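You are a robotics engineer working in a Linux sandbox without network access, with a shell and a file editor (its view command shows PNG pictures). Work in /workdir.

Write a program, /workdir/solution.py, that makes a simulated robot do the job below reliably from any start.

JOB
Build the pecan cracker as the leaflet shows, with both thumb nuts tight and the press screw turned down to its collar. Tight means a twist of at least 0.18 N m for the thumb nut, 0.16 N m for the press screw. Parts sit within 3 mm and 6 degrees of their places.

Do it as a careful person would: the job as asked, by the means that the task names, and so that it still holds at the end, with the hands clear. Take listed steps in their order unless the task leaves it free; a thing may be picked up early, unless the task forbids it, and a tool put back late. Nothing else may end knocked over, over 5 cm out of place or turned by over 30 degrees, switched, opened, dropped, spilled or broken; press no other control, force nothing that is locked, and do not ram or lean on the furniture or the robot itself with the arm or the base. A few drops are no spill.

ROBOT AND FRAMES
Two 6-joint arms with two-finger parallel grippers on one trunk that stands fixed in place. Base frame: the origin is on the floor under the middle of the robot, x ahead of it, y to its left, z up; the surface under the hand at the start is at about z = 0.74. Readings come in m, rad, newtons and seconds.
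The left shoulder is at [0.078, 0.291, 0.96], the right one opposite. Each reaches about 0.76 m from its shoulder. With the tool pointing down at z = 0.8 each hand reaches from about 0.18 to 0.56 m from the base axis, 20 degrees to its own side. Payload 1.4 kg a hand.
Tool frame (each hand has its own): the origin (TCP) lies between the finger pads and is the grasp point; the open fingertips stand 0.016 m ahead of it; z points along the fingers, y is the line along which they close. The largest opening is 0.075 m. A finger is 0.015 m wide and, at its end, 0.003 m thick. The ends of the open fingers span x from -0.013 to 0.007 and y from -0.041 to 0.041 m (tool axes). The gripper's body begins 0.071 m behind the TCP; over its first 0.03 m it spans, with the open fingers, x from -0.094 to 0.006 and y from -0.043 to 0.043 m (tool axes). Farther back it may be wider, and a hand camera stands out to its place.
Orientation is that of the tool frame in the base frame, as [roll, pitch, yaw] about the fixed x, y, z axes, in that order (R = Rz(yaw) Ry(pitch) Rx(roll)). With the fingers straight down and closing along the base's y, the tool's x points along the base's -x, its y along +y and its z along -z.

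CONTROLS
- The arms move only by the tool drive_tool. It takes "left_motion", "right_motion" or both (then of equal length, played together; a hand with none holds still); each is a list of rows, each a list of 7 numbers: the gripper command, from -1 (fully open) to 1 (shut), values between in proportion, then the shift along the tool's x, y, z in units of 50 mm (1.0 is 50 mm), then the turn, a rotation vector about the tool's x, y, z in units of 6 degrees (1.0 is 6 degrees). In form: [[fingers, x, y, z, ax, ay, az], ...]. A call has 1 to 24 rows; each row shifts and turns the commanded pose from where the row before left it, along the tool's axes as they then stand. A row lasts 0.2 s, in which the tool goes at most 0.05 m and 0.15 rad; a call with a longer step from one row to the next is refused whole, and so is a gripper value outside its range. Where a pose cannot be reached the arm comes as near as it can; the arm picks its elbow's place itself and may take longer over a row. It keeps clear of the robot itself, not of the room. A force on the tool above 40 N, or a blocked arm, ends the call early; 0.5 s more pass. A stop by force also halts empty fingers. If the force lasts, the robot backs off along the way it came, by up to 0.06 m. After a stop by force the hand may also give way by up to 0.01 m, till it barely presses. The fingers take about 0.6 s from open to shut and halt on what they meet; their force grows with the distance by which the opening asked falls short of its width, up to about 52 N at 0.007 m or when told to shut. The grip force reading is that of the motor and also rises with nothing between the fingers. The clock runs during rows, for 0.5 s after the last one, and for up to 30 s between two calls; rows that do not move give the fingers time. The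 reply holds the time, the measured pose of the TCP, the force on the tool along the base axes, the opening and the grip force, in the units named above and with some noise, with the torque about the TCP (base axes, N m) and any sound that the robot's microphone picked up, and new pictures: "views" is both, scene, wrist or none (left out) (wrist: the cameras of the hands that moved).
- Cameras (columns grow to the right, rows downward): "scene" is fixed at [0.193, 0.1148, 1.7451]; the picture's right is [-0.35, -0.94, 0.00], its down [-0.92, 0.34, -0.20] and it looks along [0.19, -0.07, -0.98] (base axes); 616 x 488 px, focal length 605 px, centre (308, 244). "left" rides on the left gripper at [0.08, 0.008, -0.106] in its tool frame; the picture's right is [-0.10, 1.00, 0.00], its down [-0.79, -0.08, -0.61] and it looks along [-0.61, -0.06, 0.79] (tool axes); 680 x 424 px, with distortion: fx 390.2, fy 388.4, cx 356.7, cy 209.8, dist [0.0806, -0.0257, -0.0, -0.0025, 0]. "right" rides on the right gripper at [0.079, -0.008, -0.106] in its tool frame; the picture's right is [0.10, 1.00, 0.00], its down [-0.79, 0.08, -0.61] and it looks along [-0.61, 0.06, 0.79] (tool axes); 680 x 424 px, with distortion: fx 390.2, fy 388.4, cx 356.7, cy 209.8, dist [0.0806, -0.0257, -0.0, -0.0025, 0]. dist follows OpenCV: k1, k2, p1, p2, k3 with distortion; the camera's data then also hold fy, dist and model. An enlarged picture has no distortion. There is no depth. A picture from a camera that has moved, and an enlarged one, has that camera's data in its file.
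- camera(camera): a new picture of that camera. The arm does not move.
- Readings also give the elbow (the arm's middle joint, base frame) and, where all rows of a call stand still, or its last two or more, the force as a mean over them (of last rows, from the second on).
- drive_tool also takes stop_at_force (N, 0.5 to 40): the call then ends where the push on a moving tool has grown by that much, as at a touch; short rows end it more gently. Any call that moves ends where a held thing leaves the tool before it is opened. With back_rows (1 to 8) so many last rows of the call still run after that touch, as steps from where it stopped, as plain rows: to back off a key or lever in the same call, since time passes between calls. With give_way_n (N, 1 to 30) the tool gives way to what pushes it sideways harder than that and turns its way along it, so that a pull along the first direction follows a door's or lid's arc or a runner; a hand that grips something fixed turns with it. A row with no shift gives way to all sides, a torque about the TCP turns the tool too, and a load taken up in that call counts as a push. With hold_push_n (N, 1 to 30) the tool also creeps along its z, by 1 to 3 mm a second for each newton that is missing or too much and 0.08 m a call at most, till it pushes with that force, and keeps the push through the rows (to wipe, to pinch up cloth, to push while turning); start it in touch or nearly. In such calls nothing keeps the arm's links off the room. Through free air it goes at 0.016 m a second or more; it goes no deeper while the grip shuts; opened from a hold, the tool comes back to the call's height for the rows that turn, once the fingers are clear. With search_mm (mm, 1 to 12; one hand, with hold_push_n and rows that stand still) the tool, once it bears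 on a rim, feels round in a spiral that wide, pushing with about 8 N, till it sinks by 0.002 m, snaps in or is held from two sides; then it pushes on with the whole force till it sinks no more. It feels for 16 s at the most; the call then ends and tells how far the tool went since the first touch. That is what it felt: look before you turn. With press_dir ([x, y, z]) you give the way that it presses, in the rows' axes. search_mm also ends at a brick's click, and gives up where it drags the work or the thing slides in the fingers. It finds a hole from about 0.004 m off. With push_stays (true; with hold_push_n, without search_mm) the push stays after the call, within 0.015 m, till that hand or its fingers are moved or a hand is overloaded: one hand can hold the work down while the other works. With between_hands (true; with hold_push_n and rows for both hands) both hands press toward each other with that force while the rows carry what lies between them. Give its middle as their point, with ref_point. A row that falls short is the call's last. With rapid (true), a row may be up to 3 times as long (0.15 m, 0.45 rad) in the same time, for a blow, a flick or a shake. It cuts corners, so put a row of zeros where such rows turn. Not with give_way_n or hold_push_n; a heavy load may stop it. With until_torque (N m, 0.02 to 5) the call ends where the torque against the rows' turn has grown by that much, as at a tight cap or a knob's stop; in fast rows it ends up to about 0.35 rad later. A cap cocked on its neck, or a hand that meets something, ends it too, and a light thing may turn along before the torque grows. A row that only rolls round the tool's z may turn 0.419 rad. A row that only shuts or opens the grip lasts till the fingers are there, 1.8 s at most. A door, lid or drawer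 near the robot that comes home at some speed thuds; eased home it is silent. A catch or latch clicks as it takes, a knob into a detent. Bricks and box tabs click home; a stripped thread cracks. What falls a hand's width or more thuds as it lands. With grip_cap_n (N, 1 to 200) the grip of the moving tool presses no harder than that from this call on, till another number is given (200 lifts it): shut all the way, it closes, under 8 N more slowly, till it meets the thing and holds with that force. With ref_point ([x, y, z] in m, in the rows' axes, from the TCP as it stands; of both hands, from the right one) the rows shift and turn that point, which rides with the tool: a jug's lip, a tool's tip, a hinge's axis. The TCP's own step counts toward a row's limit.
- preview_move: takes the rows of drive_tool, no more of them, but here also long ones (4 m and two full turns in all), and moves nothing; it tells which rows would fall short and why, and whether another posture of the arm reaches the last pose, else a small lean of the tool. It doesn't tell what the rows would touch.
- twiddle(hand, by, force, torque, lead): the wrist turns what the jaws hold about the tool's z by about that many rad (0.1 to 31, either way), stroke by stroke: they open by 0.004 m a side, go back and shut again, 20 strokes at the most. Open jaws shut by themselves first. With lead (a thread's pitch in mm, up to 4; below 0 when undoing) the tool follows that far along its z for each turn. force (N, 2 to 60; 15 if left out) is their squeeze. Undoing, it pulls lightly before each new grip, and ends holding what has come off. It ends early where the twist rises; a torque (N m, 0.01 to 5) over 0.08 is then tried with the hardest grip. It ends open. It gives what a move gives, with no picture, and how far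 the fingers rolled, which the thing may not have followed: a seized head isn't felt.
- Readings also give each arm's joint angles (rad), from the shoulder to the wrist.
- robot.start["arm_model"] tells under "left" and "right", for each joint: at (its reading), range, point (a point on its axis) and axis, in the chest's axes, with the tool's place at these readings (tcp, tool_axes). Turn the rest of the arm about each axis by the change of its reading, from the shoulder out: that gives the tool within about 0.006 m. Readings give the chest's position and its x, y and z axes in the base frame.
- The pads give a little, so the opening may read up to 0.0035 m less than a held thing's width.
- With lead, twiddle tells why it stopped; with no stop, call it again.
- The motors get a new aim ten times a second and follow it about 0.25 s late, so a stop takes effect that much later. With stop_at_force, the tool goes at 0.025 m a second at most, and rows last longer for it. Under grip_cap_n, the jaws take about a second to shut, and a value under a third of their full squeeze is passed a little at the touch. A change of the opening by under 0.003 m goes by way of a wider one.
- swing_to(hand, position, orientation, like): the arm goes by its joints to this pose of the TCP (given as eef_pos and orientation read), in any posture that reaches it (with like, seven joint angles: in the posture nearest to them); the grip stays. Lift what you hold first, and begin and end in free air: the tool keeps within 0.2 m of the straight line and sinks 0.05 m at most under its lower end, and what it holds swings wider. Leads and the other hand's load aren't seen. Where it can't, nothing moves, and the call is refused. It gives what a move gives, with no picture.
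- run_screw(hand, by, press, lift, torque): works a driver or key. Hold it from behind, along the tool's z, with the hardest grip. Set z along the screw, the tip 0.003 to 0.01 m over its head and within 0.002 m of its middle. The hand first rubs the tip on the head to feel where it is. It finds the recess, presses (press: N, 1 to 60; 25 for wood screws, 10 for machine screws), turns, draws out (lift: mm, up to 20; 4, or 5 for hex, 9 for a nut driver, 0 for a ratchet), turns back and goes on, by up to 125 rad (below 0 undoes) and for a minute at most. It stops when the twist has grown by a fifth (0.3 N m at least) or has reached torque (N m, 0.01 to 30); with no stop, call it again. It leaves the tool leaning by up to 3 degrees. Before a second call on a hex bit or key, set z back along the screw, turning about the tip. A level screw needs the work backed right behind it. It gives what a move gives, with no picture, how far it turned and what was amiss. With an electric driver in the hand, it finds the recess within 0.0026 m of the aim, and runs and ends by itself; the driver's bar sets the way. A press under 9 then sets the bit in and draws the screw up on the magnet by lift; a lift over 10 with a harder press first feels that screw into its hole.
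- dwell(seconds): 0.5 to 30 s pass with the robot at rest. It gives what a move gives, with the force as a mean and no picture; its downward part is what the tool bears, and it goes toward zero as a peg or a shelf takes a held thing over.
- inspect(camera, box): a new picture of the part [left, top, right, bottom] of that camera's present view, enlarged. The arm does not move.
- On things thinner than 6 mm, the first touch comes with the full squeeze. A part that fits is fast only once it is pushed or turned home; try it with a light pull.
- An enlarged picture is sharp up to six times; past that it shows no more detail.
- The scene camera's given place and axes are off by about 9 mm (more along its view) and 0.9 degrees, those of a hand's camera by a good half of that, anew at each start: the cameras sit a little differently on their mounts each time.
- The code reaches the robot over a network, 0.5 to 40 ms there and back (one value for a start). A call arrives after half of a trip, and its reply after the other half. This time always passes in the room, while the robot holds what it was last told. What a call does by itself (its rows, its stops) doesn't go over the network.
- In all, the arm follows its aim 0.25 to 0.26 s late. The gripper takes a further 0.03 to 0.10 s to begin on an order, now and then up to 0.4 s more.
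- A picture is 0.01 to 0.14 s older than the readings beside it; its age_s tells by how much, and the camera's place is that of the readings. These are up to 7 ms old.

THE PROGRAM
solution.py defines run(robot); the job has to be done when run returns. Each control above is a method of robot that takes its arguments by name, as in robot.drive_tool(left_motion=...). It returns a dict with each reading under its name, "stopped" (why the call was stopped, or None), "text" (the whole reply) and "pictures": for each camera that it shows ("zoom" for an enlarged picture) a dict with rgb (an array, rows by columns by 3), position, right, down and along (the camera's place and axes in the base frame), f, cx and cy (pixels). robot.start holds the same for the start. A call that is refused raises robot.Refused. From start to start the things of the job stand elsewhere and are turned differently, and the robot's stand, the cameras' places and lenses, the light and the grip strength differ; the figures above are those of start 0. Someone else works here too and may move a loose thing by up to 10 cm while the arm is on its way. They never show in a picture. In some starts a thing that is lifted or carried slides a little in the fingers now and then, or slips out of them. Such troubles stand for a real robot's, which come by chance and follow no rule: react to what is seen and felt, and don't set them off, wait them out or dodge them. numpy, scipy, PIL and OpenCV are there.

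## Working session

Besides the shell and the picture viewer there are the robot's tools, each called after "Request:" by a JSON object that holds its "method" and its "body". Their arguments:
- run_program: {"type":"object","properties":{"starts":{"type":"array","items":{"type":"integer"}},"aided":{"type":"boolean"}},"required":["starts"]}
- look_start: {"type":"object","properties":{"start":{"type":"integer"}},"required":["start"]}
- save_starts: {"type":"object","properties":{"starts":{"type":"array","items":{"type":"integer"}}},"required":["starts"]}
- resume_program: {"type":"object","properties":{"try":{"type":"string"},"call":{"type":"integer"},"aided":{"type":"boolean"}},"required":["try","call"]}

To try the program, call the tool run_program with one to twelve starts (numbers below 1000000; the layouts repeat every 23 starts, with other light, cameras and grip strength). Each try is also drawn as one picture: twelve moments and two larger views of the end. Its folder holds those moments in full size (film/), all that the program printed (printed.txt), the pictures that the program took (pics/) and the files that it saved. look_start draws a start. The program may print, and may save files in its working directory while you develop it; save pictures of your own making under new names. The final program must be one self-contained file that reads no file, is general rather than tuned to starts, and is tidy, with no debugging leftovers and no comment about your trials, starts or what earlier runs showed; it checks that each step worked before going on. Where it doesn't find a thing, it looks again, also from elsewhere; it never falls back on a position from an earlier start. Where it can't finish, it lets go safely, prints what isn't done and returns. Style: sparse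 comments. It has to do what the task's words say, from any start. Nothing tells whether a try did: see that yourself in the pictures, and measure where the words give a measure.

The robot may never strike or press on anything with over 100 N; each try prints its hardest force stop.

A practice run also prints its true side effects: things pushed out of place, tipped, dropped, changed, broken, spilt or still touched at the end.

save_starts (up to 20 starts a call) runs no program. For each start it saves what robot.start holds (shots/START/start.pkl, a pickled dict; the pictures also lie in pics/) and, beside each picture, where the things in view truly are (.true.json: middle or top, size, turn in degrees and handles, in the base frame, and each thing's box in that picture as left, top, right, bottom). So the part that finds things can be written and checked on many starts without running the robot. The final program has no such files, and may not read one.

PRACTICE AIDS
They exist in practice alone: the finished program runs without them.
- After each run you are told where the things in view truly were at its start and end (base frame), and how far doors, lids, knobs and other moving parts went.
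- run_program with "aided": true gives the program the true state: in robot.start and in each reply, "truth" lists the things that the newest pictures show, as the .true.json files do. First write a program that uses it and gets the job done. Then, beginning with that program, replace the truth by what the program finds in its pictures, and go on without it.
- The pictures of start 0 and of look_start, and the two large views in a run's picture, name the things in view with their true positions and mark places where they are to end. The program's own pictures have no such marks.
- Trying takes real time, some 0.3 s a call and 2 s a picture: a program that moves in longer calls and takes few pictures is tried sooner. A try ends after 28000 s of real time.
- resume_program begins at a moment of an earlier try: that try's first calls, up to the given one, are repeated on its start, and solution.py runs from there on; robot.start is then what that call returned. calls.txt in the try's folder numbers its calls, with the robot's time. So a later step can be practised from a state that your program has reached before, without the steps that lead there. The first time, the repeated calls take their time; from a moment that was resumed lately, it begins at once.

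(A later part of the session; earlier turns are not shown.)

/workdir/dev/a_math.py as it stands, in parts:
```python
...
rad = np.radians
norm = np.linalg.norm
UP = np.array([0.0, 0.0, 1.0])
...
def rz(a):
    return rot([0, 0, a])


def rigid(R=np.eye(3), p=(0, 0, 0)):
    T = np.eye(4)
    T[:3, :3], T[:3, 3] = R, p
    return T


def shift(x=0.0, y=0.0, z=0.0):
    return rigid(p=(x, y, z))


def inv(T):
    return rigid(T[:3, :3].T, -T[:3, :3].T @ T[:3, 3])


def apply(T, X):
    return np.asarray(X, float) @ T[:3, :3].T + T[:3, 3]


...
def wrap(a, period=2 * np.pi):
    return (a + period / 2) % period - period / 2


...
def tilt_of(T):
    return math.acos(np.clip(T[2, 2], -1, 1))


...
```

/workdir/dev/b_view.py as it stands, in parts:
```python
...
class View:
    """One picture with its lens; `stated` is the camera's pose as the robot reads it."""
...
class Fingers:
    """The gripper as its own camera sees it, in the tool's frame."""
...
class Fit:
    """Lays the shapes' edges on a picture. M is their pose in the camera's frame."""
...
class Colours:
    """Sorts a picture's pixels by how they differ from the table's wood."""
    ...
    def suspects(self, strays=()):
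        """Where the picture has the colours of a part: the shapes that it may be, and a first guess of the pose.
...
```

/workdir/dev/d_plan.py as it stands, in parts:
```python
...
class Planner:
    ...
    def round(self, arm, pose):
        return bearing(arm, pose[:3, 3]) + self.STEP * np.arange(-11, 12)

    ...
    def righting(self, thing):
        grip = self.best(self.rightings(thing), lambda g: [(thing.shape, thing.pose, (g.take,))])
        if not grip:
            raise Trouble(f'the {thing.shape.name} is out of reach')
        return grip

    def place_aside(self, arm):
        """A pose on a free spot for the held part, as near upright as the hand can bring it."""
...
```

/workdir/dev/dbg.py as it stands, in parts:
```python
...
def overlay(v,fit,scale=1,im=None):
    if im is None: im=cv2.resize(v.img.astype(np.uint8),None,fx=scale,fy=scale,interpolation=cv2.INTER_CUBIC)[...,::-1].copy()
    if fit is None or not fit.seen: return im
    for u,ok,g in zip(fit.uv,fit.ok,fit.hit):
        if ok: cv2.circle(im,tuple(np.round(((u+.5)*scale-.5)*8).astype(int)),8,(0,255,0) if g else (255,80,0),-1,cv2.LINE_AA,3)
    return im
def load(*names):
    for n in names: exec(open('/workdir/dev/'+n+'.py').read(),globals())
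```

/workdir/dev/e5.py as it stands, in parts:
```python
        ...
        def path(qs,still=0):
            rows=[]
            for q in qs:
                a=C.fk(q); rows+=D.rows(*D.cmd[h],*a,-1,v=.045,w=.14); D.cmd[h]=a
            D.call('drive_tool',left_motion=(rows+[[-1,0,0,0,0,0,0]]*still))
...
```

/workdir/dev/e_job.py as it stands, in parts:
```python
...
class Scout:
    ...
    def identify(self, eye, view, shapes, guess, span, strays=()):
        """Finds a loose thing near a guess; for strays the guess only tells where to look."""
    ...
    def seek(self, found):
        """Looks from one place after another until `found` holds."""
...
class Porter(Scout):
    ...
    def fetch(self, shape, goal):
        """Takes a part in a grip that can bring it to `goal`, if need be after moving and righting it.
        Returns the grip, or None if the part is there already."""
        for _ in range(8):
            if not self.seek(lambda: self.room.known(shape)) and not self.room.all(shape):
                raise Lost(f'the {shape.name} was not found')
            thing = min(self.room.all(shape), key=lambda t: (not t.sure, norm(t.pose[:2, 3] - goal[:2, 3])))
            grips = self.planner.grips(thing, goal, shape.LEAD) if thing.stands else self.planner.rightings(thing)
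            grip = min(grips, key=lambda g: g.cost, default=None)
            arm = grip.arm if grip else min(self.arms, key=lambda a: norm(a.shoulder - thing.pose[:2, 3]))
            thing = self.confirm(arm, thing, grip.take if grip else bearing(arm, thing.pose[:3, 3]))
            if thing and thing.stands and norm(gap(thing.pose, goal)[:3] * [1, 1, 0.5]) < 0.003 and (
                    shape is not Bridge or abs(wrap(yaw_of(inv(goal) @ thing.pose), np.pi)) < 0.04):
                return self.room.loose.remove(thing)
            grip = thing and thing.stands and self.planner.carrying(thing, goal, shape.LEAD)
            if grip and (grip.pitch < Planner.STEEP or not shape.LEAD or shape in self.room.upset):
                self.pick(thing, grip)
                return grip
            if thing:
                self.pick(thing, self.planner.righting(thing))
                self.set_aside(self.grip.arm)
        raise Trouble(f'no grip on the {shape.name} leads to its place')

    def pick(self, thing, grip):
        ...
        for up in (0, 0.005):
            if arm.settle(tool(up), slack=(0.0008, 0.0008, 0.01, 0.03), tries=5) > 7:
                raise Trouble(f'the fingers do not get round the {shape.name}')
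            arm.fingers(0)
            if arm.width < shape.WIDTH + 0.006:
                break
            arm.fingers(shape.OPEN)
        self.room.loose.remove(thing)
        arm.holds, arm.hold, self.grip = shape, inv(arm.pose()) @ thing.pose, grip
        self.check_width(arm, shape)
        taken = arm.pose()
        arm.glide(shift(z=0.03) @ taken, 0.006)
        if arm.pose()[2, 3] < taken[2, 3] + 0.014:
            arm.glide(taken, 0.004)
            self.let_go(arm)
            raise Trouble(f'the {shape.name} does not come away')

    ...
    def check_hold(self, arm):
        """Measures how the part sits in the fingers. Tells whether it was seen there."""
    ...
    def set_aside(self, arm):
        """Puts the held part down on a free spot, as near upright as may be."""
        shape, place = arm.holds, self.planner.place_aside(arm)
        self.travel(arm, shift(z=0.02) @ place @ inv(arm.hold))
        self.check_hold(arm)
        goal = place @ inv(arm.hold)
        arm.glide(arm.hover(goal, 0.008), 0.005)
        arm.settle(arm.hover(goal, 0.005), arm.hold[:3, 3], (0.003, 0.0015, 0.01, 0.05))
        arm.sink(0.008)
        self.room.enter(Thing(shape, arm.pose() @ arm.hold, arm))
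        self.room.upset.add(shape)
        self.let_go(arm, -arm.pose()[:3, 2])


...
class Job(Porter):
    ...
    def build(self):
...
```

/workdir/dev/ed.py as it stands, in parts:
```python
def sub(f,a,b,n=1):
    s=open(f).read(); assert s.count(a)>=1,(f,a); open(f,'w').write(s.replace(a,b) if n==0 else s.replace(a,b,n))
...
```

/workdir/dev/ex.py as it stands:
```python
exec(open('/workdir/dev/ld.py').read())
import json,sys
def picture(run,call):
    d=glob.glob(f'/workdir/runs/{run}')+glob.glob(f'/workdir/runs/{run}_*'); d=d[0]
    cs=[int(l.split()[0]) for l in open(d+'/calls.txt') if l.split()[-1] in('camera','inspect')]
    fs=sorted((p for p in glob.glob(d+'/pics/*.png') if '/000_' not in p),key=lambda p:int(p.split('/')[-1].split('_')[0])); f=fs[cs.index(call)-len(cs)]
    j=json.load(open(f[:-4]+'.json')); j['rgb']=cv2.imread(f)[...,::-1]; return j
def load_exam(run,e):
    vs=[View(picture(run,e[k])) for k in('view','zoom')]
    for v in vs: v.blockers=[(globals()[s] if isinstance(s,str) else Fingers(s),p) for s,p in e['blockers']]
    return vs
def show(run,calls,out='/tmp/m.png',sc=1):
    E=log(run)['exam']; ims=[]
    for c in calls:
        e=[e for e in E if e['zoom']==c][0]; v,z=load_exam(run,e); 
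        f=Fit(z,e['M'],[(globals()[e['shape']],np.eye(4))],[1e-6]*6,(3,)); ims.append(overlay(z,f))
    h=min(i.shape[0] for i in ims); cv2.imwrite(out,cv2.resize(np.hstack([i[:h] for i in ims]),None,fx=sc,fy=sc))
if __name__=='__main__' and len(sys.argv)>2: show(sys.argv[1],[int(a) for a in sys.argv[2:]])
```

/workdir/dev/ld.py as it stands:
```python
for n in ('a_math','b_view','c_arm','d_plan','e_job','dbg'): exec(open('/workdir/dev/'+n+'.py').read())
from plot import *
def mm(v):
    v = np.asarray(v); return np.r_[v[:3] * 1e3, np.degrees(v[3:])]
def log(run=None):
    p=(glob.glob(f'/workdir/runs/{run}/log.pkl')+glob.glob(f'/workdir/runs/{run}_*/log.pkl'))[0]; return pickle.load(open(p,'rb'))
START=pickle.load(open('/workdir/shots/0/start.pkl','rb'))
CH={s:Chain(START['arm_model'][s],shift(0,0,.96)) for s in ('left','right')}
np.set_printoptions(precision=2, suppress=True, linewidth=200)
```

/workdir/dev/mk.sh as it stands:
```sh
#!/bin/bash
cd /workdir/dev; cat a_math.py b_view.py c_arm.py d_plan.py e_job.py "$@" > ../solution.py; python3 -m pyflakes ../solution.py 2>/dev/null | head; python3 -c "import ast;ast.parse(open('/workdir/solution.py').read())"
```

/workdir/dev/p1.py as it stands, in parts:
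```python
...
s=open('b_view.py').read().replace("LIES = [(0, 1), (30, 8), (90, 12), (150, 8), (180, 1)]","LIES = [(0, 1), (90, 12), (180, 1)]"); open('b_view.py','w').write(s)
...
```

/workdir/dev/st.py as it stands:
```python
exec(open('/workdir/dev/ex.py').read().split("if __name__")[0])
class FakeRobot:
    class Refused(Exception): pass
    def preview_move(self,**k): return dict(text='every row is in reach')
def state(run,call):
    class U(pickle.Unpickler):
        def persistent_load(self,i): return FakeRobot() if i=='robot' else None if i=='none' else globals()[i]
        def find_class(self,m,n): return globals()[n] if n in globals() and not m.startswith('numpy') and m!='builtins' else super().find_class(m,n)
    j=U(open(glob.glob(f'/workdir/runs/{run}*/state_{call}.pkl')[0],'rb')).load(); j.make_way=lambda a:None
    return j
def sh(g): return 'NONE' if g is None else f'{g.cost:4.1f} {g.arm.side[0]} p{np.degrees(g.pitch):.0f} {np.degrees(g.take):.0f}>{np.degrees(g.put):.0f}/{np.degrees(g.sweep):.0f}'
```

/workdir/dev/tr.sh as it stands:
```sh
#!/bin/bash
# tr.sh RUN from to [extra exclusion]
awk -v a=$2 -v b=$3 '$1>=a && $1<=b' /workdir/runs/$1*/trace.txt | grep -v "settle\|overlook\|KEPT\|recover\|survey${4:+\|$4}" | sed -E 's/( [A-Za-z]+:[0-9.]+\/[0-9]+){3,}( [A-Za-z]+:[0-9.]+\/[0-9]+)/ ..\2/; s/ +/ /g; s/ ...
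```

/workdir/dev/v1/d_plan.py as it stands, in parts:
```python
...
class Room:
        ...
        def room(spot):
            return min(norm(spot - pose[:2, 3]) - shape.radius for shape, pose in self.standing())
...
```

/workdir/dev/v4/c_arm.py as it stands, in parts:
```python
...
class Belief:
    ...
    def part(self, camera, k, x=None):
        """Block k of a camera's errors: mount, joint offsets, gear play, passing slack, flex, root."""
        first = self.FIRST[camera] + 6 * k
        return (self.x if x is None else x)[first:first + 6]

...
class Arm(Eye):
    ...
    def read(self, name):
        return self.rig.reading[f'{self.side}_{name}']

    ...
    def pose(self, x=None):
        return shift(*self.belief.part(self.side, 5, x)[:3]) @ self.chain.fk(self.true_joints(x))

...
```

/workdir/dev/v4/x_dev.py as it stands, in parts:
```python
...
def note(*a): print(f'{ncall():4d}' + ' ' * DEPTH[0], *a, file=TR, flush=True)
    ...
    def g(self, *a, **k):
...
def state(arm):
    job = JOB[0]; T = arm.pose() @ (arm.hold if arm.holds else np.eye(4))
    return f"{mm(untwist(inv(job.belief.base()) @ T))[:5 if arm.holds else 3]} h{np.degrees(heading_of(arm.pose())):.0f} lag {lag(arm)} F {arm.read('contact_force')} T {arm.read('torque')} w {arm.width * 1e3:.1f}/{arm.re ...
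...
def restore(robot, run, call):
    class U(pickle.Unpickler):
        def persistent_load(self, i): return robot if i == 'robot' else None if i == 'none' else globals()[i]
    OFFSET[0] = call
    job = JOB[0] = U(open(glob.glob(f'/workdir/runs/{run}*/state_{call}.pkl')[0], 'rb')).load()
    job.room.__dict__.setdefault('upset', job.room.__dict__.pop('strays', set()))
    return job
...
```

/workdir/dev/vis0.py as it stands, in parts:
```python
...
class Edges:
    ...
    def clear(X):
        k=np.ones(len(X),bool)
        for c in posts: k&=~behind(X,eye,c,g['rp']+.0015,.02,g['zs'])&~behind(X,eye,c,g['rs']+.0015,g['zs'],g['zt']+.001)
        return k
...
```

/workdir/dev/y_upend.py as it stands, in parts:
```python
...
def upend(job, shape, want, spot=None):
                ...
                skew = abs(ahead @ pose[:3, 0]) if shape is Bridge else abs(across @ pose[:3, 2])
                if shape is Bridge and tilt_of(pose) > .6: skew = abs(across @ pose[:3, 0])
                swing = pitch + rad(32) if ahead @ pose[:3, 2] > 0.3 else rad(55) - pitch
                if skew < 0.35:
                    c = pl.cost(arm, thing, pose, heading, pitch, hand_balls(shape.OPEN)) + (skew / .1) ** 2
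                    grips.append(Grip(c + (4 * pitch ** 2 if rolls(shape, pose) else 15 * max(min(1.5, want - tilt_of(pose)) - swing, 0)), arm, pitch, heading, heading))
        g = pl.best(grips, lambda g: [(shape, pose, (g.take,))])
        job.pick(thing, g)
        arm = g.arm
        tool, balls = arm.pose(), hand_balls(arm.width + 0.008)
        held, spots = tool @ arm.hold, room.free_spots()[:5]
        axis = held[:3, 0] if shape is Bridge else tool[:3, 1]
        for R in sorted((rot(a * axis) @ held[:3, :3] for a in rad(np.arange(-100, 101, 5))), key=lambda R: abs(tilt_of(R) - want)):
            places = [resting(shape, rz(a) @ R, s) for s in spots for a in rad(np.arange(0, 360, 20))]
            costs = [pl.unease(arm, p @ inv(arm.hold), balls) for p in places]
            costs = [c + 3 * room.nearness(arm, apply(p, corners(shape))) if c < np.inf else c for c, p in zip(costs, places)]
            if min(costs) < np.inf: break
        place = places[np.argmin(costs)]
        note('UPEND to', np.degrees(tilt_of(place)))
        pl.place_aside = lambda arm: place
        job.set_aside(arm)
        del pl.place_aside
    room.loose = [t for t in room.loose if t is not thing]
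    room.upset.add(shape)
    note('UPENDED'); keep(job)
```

```bash
cd /workdir/dev; python3 - <<'E'
exec(open('ed.py').read())
sub('e_job.py',"""        for _ in range(8):
            if not self.seek(""","""        self.grip = None
        for _ in range(8):
            for arm in self.arms:
                if arm.holds:
                    self.set_aside(arm)
            if not self.seek(""")
sub('e_job.py',"""                self.pick(thing, grip)
                return grip
""","""                self.pick(thing, grip)
                self.grip = grip
                return grip
""")
sub('e_job.py',"""                self.pick(thing, self.planner.righting(thing))
                self.set_aside(self.grip.arm)
""","""                self.pick(thing, self.planner.righting(thing))
""")
sub('e_job.py',"arm.holds, arm.hold, self.grip = shape, inv(arm.pose()) @ thing.pose, grip","arm.holds, arm.hold = shape, inv(arm.pose()) @ thing.pose")
sub('e_job.py',"""        shape, place = arm.holds, self.planner.place_aside(arm)
""","""        self.check_hold(arm)
        shape, place = arm.holds, self.planner.place_aside(arm)
""")
sub('y_upend.py',"""        job.set_aside(arm)
        del pl.place_aside
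""","""        try: job.set_aside(arm)
        finally: del pl.place_aside
""")
sub('y_upend.py',"""        arm = g.arm
""","""        arm = g.arm; job.check_hold(arm)
""")
E
cat > e22.py <<'E'
Job.tighten = lambda job, part, x: setattr(part, 'pose', shift(x, 0, part.shape.HOME))
def run(robot):
    job = restore(robot, '025_start0', 526)
    try: upend(job, Screw, np.pi)
    except Exception: note(traceback.format_exc())
    job.build()
E
./mk.sh x_dev.py y_upend.py e22.py; python3 - <<'E'
exec(open('/workdir/dev/st.py').read())
for c in (393,481):
    j=state('035_start0',c); print([(t.shape.__name__,np.round(t.pose[:3,3],3)) for t in j.room.loose])
L=log('035_start0')['log']; last=None
for i,e in enumerate(L):
    for t in e['r'].get('truth',[]):
        if 'oak' in t['name'] and t['centre']!=last: print(i+379,e['name'],t['centre']); last=t['centre']
E
```

```text
[('Block', array([ 0.4 , -0.21,  0.74])), ('Nut', array([ 0.23, -0.14,  0.74])), ('Screw', array([ 0.28, -0.  ,  0.74])), ('Nut', array([0.3 , 0.26, 0.76]))]
[('Block', array([ 0.4 , -0.21,  0.74])), ('Nut', array([ 0.23, -0.14,  0.74])), ('Screw', array([ 0.28, -0.  ,  0.74]))]
379 drive_tool [0.405, -0.19, 0.76]
453 drive_tool [0.404, -0.191, 0.76]
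456 drive_tool [0.403, -0.192, 0.76]
458 drive_tool [0.4, -0.196, 0.76]
```

Request:
{"method": "resume_program", "body": {"try": "025_start0", "call": 526, "aided": true}}

```text
start 0: the program ran to its end; ended at 3901 s after 804 calls; force stops 0; side effects: none; picture: runs/036_start0/film.png
truly, at the start (base frame, m): cracker base middle [0.471, 0.098, 0.798], turned -101.0 degrees; anvil cup middle [0.337, 0.141, 0.753], turned 105.0 degrees; cracker bridge middle [0.448, 0.326, 0.752], turned 106.0 degrees; thumb nut middle [0.237, -0.135, 0.748], turned -167.0 degrees; thumb nut middle [0.29, -0.171, 0.748], turned -50.0 degrees; press screw middle [0.28, -0.006, 0.777], turned 147.0 degrees; oak block middle [0.405, -0.19, 0.76], turned -90.0 degrees; cracker leaflet middle [0.709, 0.162, 0.873], turned -96.0 degrees
truly, at the end (base frame, m): cracker base middle [0.471, 0.098, 0.798], turned -101.0 degrees; anvil cup middle [0.471, 0.098, 0.771], turned 40.0 degrees; cracker bridge middle [0.564, 0.082, 0.752], turned 96.0 degrees; thumb nut middle [0.483, 0.157, 0.855], turned -7.0 degrees; thumb nut middle [0.46, 0.039, 0.855], turned 21.0 degrees; press screw middle [0.305, -0.062, 0.777], turned 153.0 degrees; oak block middle [0.405, -0.19, 0.76], turned -90.0 degrees
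Setback: the press screw is not where it was
Setback: the thread of the press screw has not taken
Setback: the thread of the press screw has not taken
Setback: the thread of the press screw has not taken
Setback: the thread of the press screw has not taken
Setback: the thread of the press screw has not taken
Setback: the thread of the press screw has not taken
Setback: the thread of the press screw has not taken
Setback: the thread of the press screw has not taken
Not done: the press screw down to its collar
```

```bash
cd /workdir; python3 - <<'E'
exec(open('/workdir/dev/ld.py').read())
L=log('036_start0')['log']; last={}
for i,e in enumerate(L):
    for t in e['r'].get('truth',[]):
        if 'bridge' in t['name'] and t['centre']!=last.get(t['name']): print(i+527,e['name'],t['name'],t['centre']); last[t['name']]=t['centre']
E
dev/tr.sh 036_start0 526 800 'sight\|trace\|let_go' | cut -c1-175 | grep -v "exam.* d \[" | head -70
```

```text
 526 UPEND Screw[279.83 -4.49 747.31]
 526 confirm right Screw[279.83 -4.49 747.31] 0.931
 532 UPEND at 0.0
 533 pick Screw[277.79 -4.4 746.89] Grip(0.9 right p-32 take-46 put-46 sw0)
 546 shut 200 0.046 51.7
 549 UPEND to 85.2310810259239
 549 set_aside right
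 562 sink [-77.3 138.52 23.43 123.34 -2.09] h79  F [-4.5, -3.7, 9.0] T [-0.06, 0.12, -0.07] w 46.0/51.8
 565 UPEND Screw[317.29 48.73 763.27]
 565 confirm left Screw[317.29 48.73 763.27] -0.911
 572 exam left .. Screw:0.64/133 OK [319.38 40.09 747.67] ax [-0.17 -0.98 0.1 ] 20 | press screw err [ 1.9 -8.66 -10.56] tilt 86 yaw -18.4
 573 exam left Screw:0.67/141 Screw:0.57/151 Screw:0.55/137 OK [319.34 40.12 744.67] ax [-0.16 -0.98 0.1 ] 20 | press screw err [ 2.35 -8.72 -13.67] tilt 86 yaw -17.5
 577 exam scene .. Screw:0.46/144 NO [ 680.43 -189.55 743.1 ] ax [-0.01 -0.95 0.3 ] 20 | oak block err [275.23 -35.32 -5.65] tilt 0 yaw 16.9
 578 exam scene .. Screw:0.73/175 OK [318.71 44.73 735.45] ax [-0.2 -0.97 0.14] 20 | press screw err [ 0.28 -3.63 -21.22] tilt 86 yaw -26.6
 581 exam left .. Screw:0.52/46 NO [731.87 55.45 742.96] ax [-0.84 -0.47 0.28] 56 | cracker bridge err [136.49 -44.29 1.3 ] tilt 0 yaw 0.3
 594 exam right Screw nothing 0.42 [619.7 39.48 739.83]
 599 exam left .. Screw:0.63/135 OK [316.98 49.13 753.44] ax [-0.2 -0.97 0.13] 20 | press screw err [-1.65 0.74 -3.72] tilt 86 yaw -19.5
 600 exam left .. Screw:0.48/156 NO [595.33 101.22 893.93] ax [-0.65 0.07 -0.76] 56 | thumb nut err [ 88.07 -53.24 10.44] tilt 0 yaw -22.2
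 607 exam left .. Screw:0.44/160 NO [520.35 74.87 826.65] ax [ 0.59 -0.06 0.81] 56 | thumb nut err [82.37 33.58 1.91] tilt 0 yaw 15.2
 610 exam left .. Screw:0.55/141 NO [312.04 45.84 749.96] ax [-0.16 -0.97 0.19] 20 | press screw err [-4.87 -2.54 -5.09] tilt 86 yaw -12.6
 614 exam left Screw nothing 0.43 [618.29 56.71 739.83]
 620 exam right .. Screw:0.49/151 NO [318.92 46.12 750.42] ax [-0.25 -0.96 0.15] 20 | press screw err [-1.49 -1.73 -5.88] tilt 86 yaw -20.9
 621 exam right .. Screw:0.50/154 NO [ 675.63 -224.62 742.73] ax [0. 0.87 0.5 ] 20 | whole pecan err [ 7.74 -13.13 6.46] tilt 91 yaw 13.8
 624 exam right .. Screw:0.59/83 OK [319.36 46.25 747.43] ax [-0.27 -0.94 0.22] 20 | press screw err [-1.84 -0.92 -6.47] tilt 86 yaw -18.5
 631 exam right .. Screw:0.24/123 NO [ 680.7 -302.39 743.29] ax [0.48 0.86 0.18] 20 | whole pecan err [ 0.74 -39.23 -3.88] tilt 91 yaw 8.4
 632 exam right .. Screw:0.49/177 NO [ 689.93 -221.48 741.13] ax [0.01 0.93 0.38] 20 | whole pecan err [ 1.25 -5.77 1.31] tilt 91 yaw 1.6
 637 exam right .. Screw:0.46/180 NO [ 678.03 -227.52 741.29] ax [0. 0.86 0.51] 20 | whole pecan err [-10.93 -14.23 6.36] tilt 91 yaw -16.3
 639 UPEND Screw[319.36 46.25 747.43]
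 639 confirm left Screw[319.36 46.25 747.43] -0.916
 644 exam left .. Screw:0.56/129 OK [319.16 40.82 748.52] ax [-0.14 -0.99 0.07] 20 | press screw err [ 2.86 -8.2 -10.77] tilt 86 yaw -17.0
 645 exam left .. Screw:0.53/137 NO [318.27 42.51 748.69] ax [-0.16 -0.98 0.11] 20 | press screw err [ 1.44 -6.3 -9.16] tilt 86 yaw -16.5
 645 UPEND at 85.85313539469776
 646 pick Screw[319.16 40.82 748.52] Grip(2.6 left p48 take-95 put-95 sw0)
 651 TROUBLE the press screw is not where it was
 651 Traceback (most recent call last):
 651 mount Screw 0
 651 fetch Screw T[468. 98. 829.]
 656 exam scene .. Screw:0.48/136 NO [ 680.19 -189.31 743.32] ax [-0. -0.96 0.29] 20 | oak block err [275.15 -35.25 -5.95] tilt 0 yaw 17.4
 657 exam scene .. Screw:0.70/174 OK [318.17 45.46 740.29] ax [-0.2 -0.97 0.14] 20 | press screw err [ -0.27 -2.9 -16.36] tilt 86 yaw -16.5
 658 exam scene .. Screw:0.34/157 NO [336.73 525.54 747.35] ax [-0.69 0.68 0.25] 20 | thumb nut err [-172.24 393.86 -98.13] tilt 0 yaw -22.6
 661 exam left .. Screw:0.44/158 NO [487.62 81.18 833.99] ax [ 0.49 -0.05 0.87] 56 | thumb nut err [46.04 40.33 11.6 ] tilt 0 yaw -12.6
 664 exam left .. Screw:0.42/157 NO [487.28 80.88 834.61] ax [ 0.49 -0.05 0.87] 56 | thumb nut err [45.65 40.18 12.25] tilt 0 yaw -22.8
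 667 exam left .. Screw:0.86/29 OK [413.34 -21.2 832.54] ax [ 0.54 -0.04 0.84] 56 | thumb nut err [-26.44 -61.66 9.09] tilt 0 yaw -21.7
 682 exam left .. Screw:0.52/136 NO [319.76 50.62 753.37] ax [-0.26 -0.95 0.2 ] 20 | press screw err [-0.93 3.18 -1.15] tilt 86 yaw -19.9
 683 exam left .. Screw:0.42/152 NO [522.36 129.39 829.37] ax [ 0.58 -0.06 0.81] 56 | thumb nut err [ 61.2 -29.94 4.76] tilt 0 yaw -15.4
 690 exam left .. Screw:0.44/162 NO [591.76 72.81 894.41] ax [-0.68 0.07 -0.73] 56 | thumb nut err [106.11 36.57 12.2 ] tilt 0 yaw 28.2
 693 exam left .. Screw:0.50/137 NO [311.62 40.92 747.51] ax [-0.18 -0.98 0.12] 20 | press screw err [ -6.3 -7.67 -10.06] tilt 86 yaw -18.6
 697 exam left Screw nothing 0.43 [618.27 57.7 739.83]
 703 exam right .. Screw:0.50/151 NO [318.8 46.24 751.03] ax [-0.25 -0.96 0.15] 20 | press screw err [-1.42 -1.67 -5.35] tilt 86 yaw -20.7
 704 exam right .. Screw:0.52/152 NO [ 673.21 -226.19 745.76] ax [-0.01 0.87 0.5 ] 20 | whole pecan err [ 4.9 -14.74 9.56] tilt 91 yaw -9.6
 707 exam right .. Screw:0.53/115 NO [310.45 47.41 751.89] ax [-0.14 -0.98 0.16] 20 | press screw err [-5.79 -1.23 -4.08] tilt 86 yaw -14.9
 710 exam right .. Screw:0.61/115 OK [325.41 54.18 748.3 ] ax [-0.23 -0.97 0.1 ] 20 | press screw err [ 5.86 5.87 -9.86] tilt 86 yaw -21.5
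 715 exam right .. Screw:0.25/126 NO [ 685.89 -303.8 743.91] ax [0.46 0.88 0.14] 20 | whole pecan err [ 5.11 -39.93 -4.66] tilt 91 yaw 9.4
 716 exam right .. Screw:0.45/176 NO [ 689.8 -222.13 742.11] ax [0.01 0.92 0.38] 20 | whole pecan err [ 1.02 -6.48 2.43] tilt 91 yaw -16.8
 721 exam right .. Screw:0.47/164 NO [ 664.22 -231.08 747.43] ax [0.01 0.86 0.51] 20 | whole pecan err [ -3.47 -19.81 11.53] tilt 91 yaw 0.6
 723 confirm right Screw[325.41 54.18 748.3 ] 1.276
 727 exam right Screw:0.85/171 Screw:0.58/144 Screw:0.55/101 OK [291.67 -67.76 746.49] ax [0.19 0.97 0.16] 20 | press screw err [-12.23 -43.43 -9.46] tilt 86 yaw -21.8
 728 exam right .. Screw:0.53/174 NO [320.37 53.14 751.21] ax [-0.24 -0.96 0.12] 20 | press screw err [ 0.46 4.99 -6.32] tilt 86 yaw -21.6
 731 plan Grip(1.5 left p40 take-98 put-98 sw0)
 731 pick Screw[291.67 -67.76 746.49] Grip(1.5 left p40 take-98 put-98 sw0)
 736 TROUBLE the press screw is not where it was
 738 mount Screw 0
 738 fetch Screw T[468. 98. 829.]
 742 exam scene .. Screw:0.48/129 NO [ 692.69 -187.04 746.75] ax [ 0.27 -0.93 0.24] 20 | oak block err [297.83 -32.02 -4.33] tilt 0 yaw 15.8
 743 exam scene .. Screw:0.72/174 OK [318.16 45.45 740.27] ax [-0.2 -0.97 0.14] 20 | press screw err [ -0.27 -2.92 -16.4 ] tilt 86 yaw -16.5
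 744 exam scene .. Screw:0.32/158 NO [335.33 521.21 743.01] ax [-0.69 0.68 0.25] 20 | thumb nut err [-173.62 389.58 -102.54] tilt 0 yaw -23.7
 747 exam left .. Screw:0.45/157 NO [487.04 81.18 833.83] ax [ 0.49 -0.05 0.87] 56 | thumb nut err [45.44 40.29 11.45] tilt 0 yaw -12.9
 750 exam left .. Screw:0.44/158 NO [490.59 80.02 833.93] ax [ 0.49 -0.05 0.87] 56 | thumb nut err [49.1 39.26 11.49] tilt 0 yaw -11.0
 753 exam left .. Screw:0.89/28 OK [412.79 -20.77 832.06] ax [ 0.54 -0.04 0.84] 56 | thumb nut err [-27.02 -61.34 8.62] tilt 0 yaw -19.8
 768 exam left .. Screw:0.60/136 OK [319.33 51.84 755.53] ax [-0.25 -0.96 0.15] 20 | press screw err [-0.88 3.93 -0.81] tilt 86 yaw -21.0Traceback (most recent call last):
  File "<stdin>", line 1, in <module>
  File "<string>", line 2, in <module>
ModuleNotFoundError: No module named 'plot'
```

```bash
cd /workdir/dev; python3 - <<'E'
exec(open('/workdir/dev/ld.py').read())
L=log('036_start0')['log']; last={}
for i,e in enumerate(L):
    for t in e['r'].get('truth',[]):
        if ('bridge' in t['name'] or 'screw' in t['name'] and i<300) and (t['centre'],t['tilt'])!=last.get(t['name']): print(i+527,e['name'],t['name'],t['centre'],t['tilt'],t['yaw']); last[t['name']]=(t['centre'],t['tilt'])
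E
python3 - <<'E'
exec(open('/workdir/dev/ex.py').read().split("if __name__")[0])
run='036_start0'; E=log(run)['exam']; ims=[]
for c in (572,578,599,644,727,667):
    e=[e for e in E if e['zoom']==c][0]; v,z=load_exam(run,e)
    f=Fit(z,e['M'],[(globals()[e['shape']],np.eye(4))],[1e-6]*6,(3,)); ims.append(cv2.resize(overlay(z,f),(560,360)))
cv2.imwrite('/tmp/m.png',np.vstack([np.hstack(ims[:3]),np.hstack(ims[3:])]))
E
```

```text
527 drive_tool cracker bridge [0.564, 0.082, 0.752] 0 96.0
527 drive_tool press screw [0.28, -0.006, 0.777] 0 147.0
546 drive_tool press screw [0.28, -0.006, 0.778] 1 147.0
547 drive_tool press screw [0.28, -0.007, 0.805] 1 147.0
552 drive_tool press screw [0.28, -0.007, 0.922] 1 147.0
553 drive_tool press screw [0.289, -0.001, 0.944] 71 -127.0
554 drive_tool press screw [0.306, 0.006, 0.951] 84 -22.0
555 drive_tool press screw [0.303, 0.001, 0.765] 83 -24.0
557 inspect press screw [0.303, 0.001, 0.766] 83 -24.0
558 drive_tool press screw [0.31, 0.011, 0.762] 86 -18.0
559 drive_tool press screw [0.311, 0.01, 0.762] 86 -18.0
560 drive_tool press screw [0.312, 0.009, 0.762] 86 -18.0
562 drive_tool press screw [0.313, 0.011, 0.762] 87 -17.0
564 drive_tool press screw [0.311, 0.012, 0.762] 86 -17.0
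```

View /tmp/m.png

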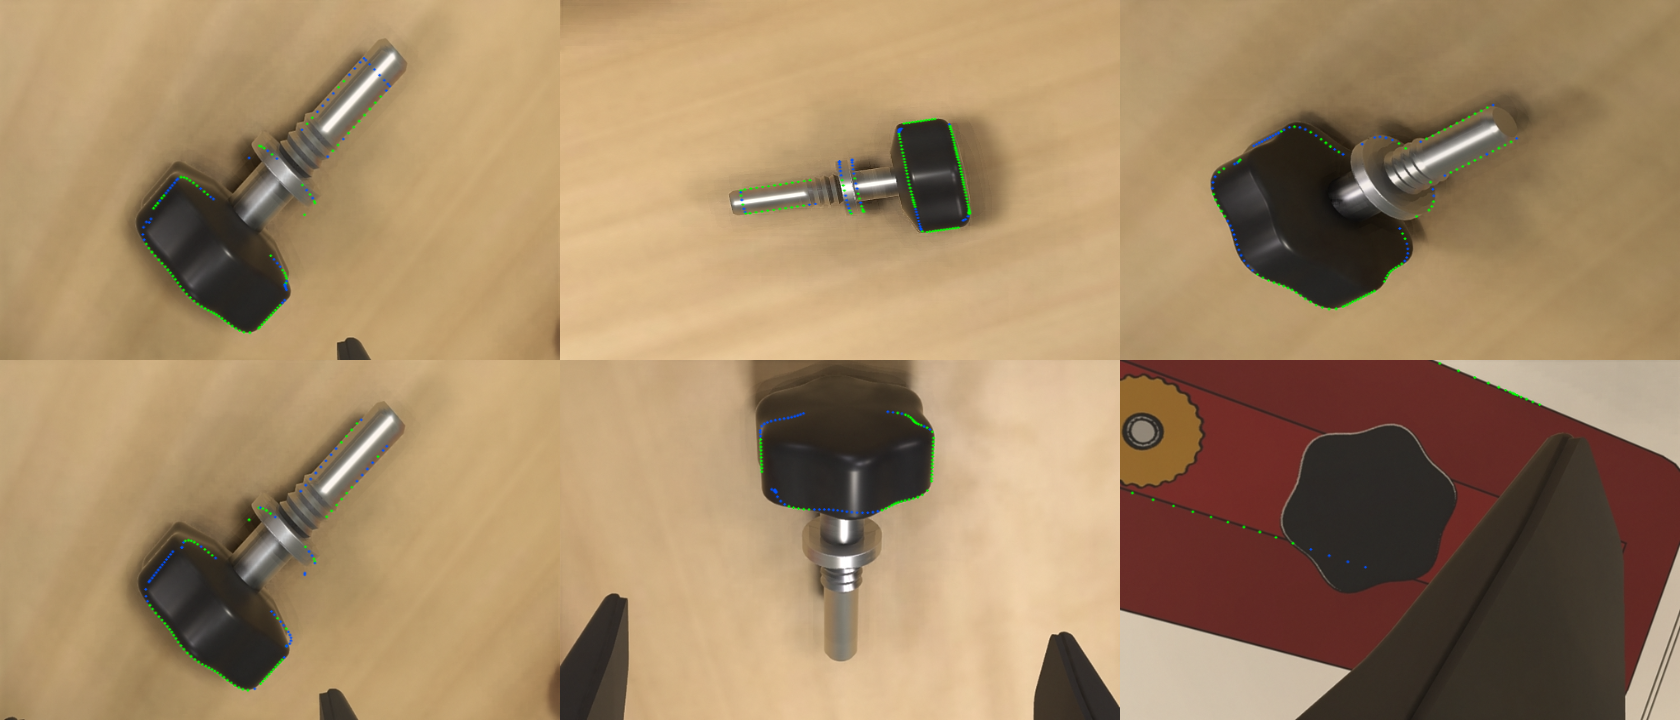

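```bash
cd /workdir/dev; cat > t46.py <<'E'
exec(open('/workdir/dev/ex.py').read().split("if __name__")[0])
run='036_start0'; E=log(run)['exam']; ims=[]
def truepose(t,ax):
    z=np.array([ax[0],ax[1],0.]); z=z/norm(z)*np.sin(rad(t['tilt']))+UP*np.cos(rad(t['tilt'])); x=np.cross(z,UP); x/=norm(x)
    return rigid(np.c_[x,np.cross(z,x),z],np.array(t['centre'])-z*.0375)
for c in (572,578,599,620,727,710):
    e=[e for e in E if e['zoom']==c][0]; v,z=load_exam(run,e)
    t=dict(centre=[.311,.012,.762],tilt=86); T=truepose(t,[-.2,-.97])
    M=inv(e['cam'])@T; fs=[]
    for k in range(8):
        for dx,dy in ((0,0),(.003,0),(-.003,0),(0,.003),(0,-.003)):
            fs.append(Fit(z,shift(dx,dy)@M@rigid(rz(k*np.pi/24)),[(Screw,np.eye(4))],[.002,.002,.002,.1,.1,.2],(12,8,5,3,3),M@rigid(rz(k*np.pi/24))))
    f=max(fs,key=Fit.evidence); P=e['cam']@f.M
    print(c,f'{f.score:.2f}/{f.seen}',(apply(P,.0375*UP)-t['centre'])*1e3,P[:3,2], np.degrees(wrap(math.atan2(P[2,1],P[2,0]),np.pi/3)))
    ims.append(cv2.resize(overlay(z,f),(560,360)))
cv2.imwrite('/tmp/m.png',np.vstack([np.hstack(ims[:3]),np.hstack(ims[3:])]))
E
python3 t46.py
```

```text
572 0.75/142 [-2.49 -1.46  5.18] [-0.2  -0.98  0.1 ] -4.704042009511916
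578 0.80/138 [-2.1   0.09 -0.34] [-0.19 -0.98  0.06] -3.7592552193747717
599 0.62/137 [-1.34  0.88 -1.63] [-0.21 -0.98  0.02] -5.251124916898117
620 0.66/151 [-2.9  -5.76  0.51] [-0.21 -0.97  0.09] -6.9196240427239815
727 0.51/174 [-1.43  1.14  3.17] [-0.23 -0.96  0.14] -9.035381824779796
710 0.56/117 [-2.52 -0.66  4.08] [-0.25 -0.95  0.18] -5.0859857965904505
```

View /tmp/m.png

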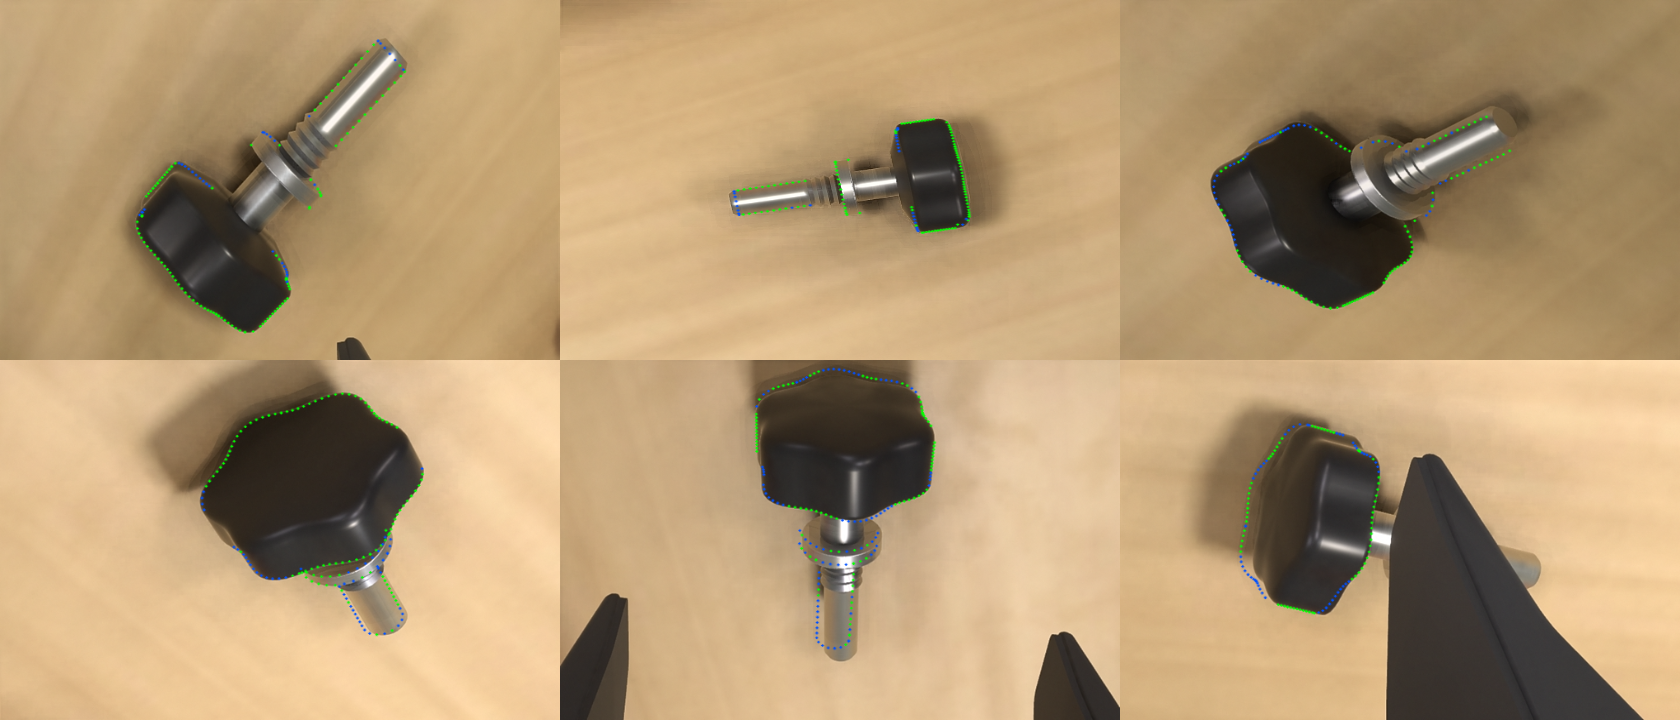

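```bash
cd /workdir/dev; cat > t47.py <<'E'
exec(open('/workdir/dev/ex.py').read().split("if __name__")[0])
import os
class Fake: start=START
class FE:
    ERROR=.008
    def __init__(s,cam,z): s.cam,s.z=cam,z
    def camera(s): return s.cam
    def zoom(s,*a): return s.z
def cases():
    if os.path.exists('/tmp/lie.pkl'): return pickle.load(open('/tmp/lie.pkl','rb'))
    out=[]
    for run,calls in (('036_start0',(572,578,599,620,624,644,727,710)),('035_start0',None),('029_start0',None)):
        D=log(run); L=D['log']; off=D['exam'][0]['view']-[i for i,l in enumerate(L) if l['name']=='camera'][0]-1
        for e in D['exam']:
            t=e['truth']
            if e['shape']=='Screw' and len(e['guesses'])>9 and (e['zoom'] in calls if calls else t['name']=='press screw' and 60<t['tilt']<100 and t['centre'][2]<.766):
                if calls: t=dict(centre=[.311,.012,.762],tilt=86)
                out.append((run,e['zoom'],e['side'],e['cam'],[picture(run,e[k]) for k in('view','zoom')],e['blockers'],t,L[e['zoom']-off-1]['x']))
    pickle.dump(out,open('/tmp/lie.pkl','wb')); return out
_r=refine; LAST=[]
def refine(z,rough):
    r=_r(z,rough); LAST[:]=[r[1]]; return r
def test():
  for run,c,side,CAM,pics,bl,TR,x in cases():
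    v,z=[View(p) for p in pics]
    v.blockers=z.blockers=[(globals()[s] if isinstance(s,str) else Fingers(s),p) for s,p in bl]
    j=Job(Fake()); j.belief.x=x; j.room.has_base=True; t=time.time()
    sus=[T for s,T in Colours(v,CAM,j.belief.table).suspects({Screw}) if Screw in s]
    if not sus: print(run,c,'no suspect'); continue
    g=min(sus,key=lambda T:norm(T[:2,3]-TR['centre'][:2])); LAST.clear()
    th=j.identify(FE(CAM,z),v,[Screw],g,.012,{Screw}); f=LAST[0] if LAST else None
    print(run,c,side,'tilt',TR['tilt'],'->',f and f'{f.score:.2f}/{f.seen}',None if th is None else (round(np.degrees(tilt_of(th.pose))),bool(th.sure),(apply(th.pose,.0375*UP)-TR['centre'])*1e3),f'{time.time()-t:.1f}s',flush=True)
if len(sys.argv)>1: exec(sys.argv[1])
test()
E
python3 t47.py > /tmp/a.txt; python3 t47.py "Screw.LIES=[(0,1),(81,18),(180,1)]; Scout.FALLEN=[.003]*3+[.15,.15,.2]; Screw.TURNS=(3,4)" > /tmp/b.txt; cat /tmp/a.txt; echo; cat /tmp/b.txt
```

```text
036_start0 572 left tilt 86 -> 0.54/134 None 8.8s
036_start0 578 scene tilt 86 -> 0.73/175 (82, False, array([  0.28,  -3.63, -21.22])) 11.8s
036_start0 599 left tilt 86 -> 0.63/137 (83, False, array([-1.13, -1.35, -5.1 ])) 12.4s
036_start0 620 right tilt 86 -> 0.51/130 None 9.6s
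036_start0 624 right tilt 86 -> 0.59/83 (78, False, array([-1.84, -0.92, -6.47])) 9.4s
036_start0 644 left tilt 86 -> 0.58/129 (85, False, array([ 1.46, -6.4 , -6.76])) 10.3s
036_start0 710 no suspect
036_start0 727 right tilt 86 -> 0.52/174 None 10.3s
035_start0 547 left tilt 72 -> 0.80/148 (72, True, array([-1.98, -0.61,  5.59])) 4.9s
029_start0 594 scene tilt 91 -> 0.68/151 (89, False, array([ -0.11,   1.23, -14.74])) 9.5s
029_start0 597 no suspect
029_start0 598 no suspect
029_start0 602 scene tilt 91 -> 0.72/152 (89, False, array([ -0.59,   0.55, -15.03])) 7.9s
029_start0 605 no suspect
029_start0 645 right tilt 72 -> 0.95/146 (70, True, array([-1.64,  1.04,  7.05])) 4.4s

036_start0 572 left tilt 86 -> 0.43/144 None 14.1s
036_start0 578 scene tilt 86 -> 0.70/169 (82, False, array([-1.55, -1.37, -6.08])) 14.0s
036_start0 599 left tilt 86 -> 0.49/133 None 15.3s
036_start0 620 right tilt 86 -> 0.47/152 None 14.2s
036_start0 624 right tilt 86 -> 0.55/87 (80, False, array([-1.59, -2.95, -3.37])) 11.6s
036_start0 644 left tilt 86 -> 0.41/142 None 13.8s
036_start0 710 no suspect
036_start0 727 right tilt 86 -> 0.52/94 None 14.3s
035_start0 547 left tilt 72 -> 0.80/161 (72, True, array([-2.59, -0.13,  6.98])) 13.0s
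029_start0 594 scene tilt 91 -> 0.68/151 (89, False, array([ -0.69,   1.21, -11.64])) 11.3s
029_start0 597 no suspect
029_start0 598 no suspect
029_start0 602 scene tilt 91 -> 0.68/149 (89, False, array([ -0.55,   1.2 , -12.37])) 11.7s
029_start0 605 no suspect
029_start0 645 right tilt 72 -> 0.88/152 (72, True, array([-1.47,  0.67,  7.39])) 5.5s
```

```bash
cd /workdir/dev; python3 - <<'E'
import pickle,cv2,numpy as np
C=pickle.load(open('/tmp/lie.pkl','rb')); ims=[]
for c in C:
    if c[1] in (572,578,547,645):
        im=c[4][1]['rgb'][...,::-1]; im=(255*(im/255.)**.6).astype(np.uint8); ims.append(cv2.resize(im,(800,int(800*im.shape[0]/im.shape[1])),interpolation=cv2.INTER_CUBIC)[:498])
cv2.imwrite('/tmp/m.png',np.vstack([np.hstack([i[:495] for i in ims[:2]]),np.hstack([i[:495] for i in ims[2:4]])]))
E
```

```text
(no output)
```

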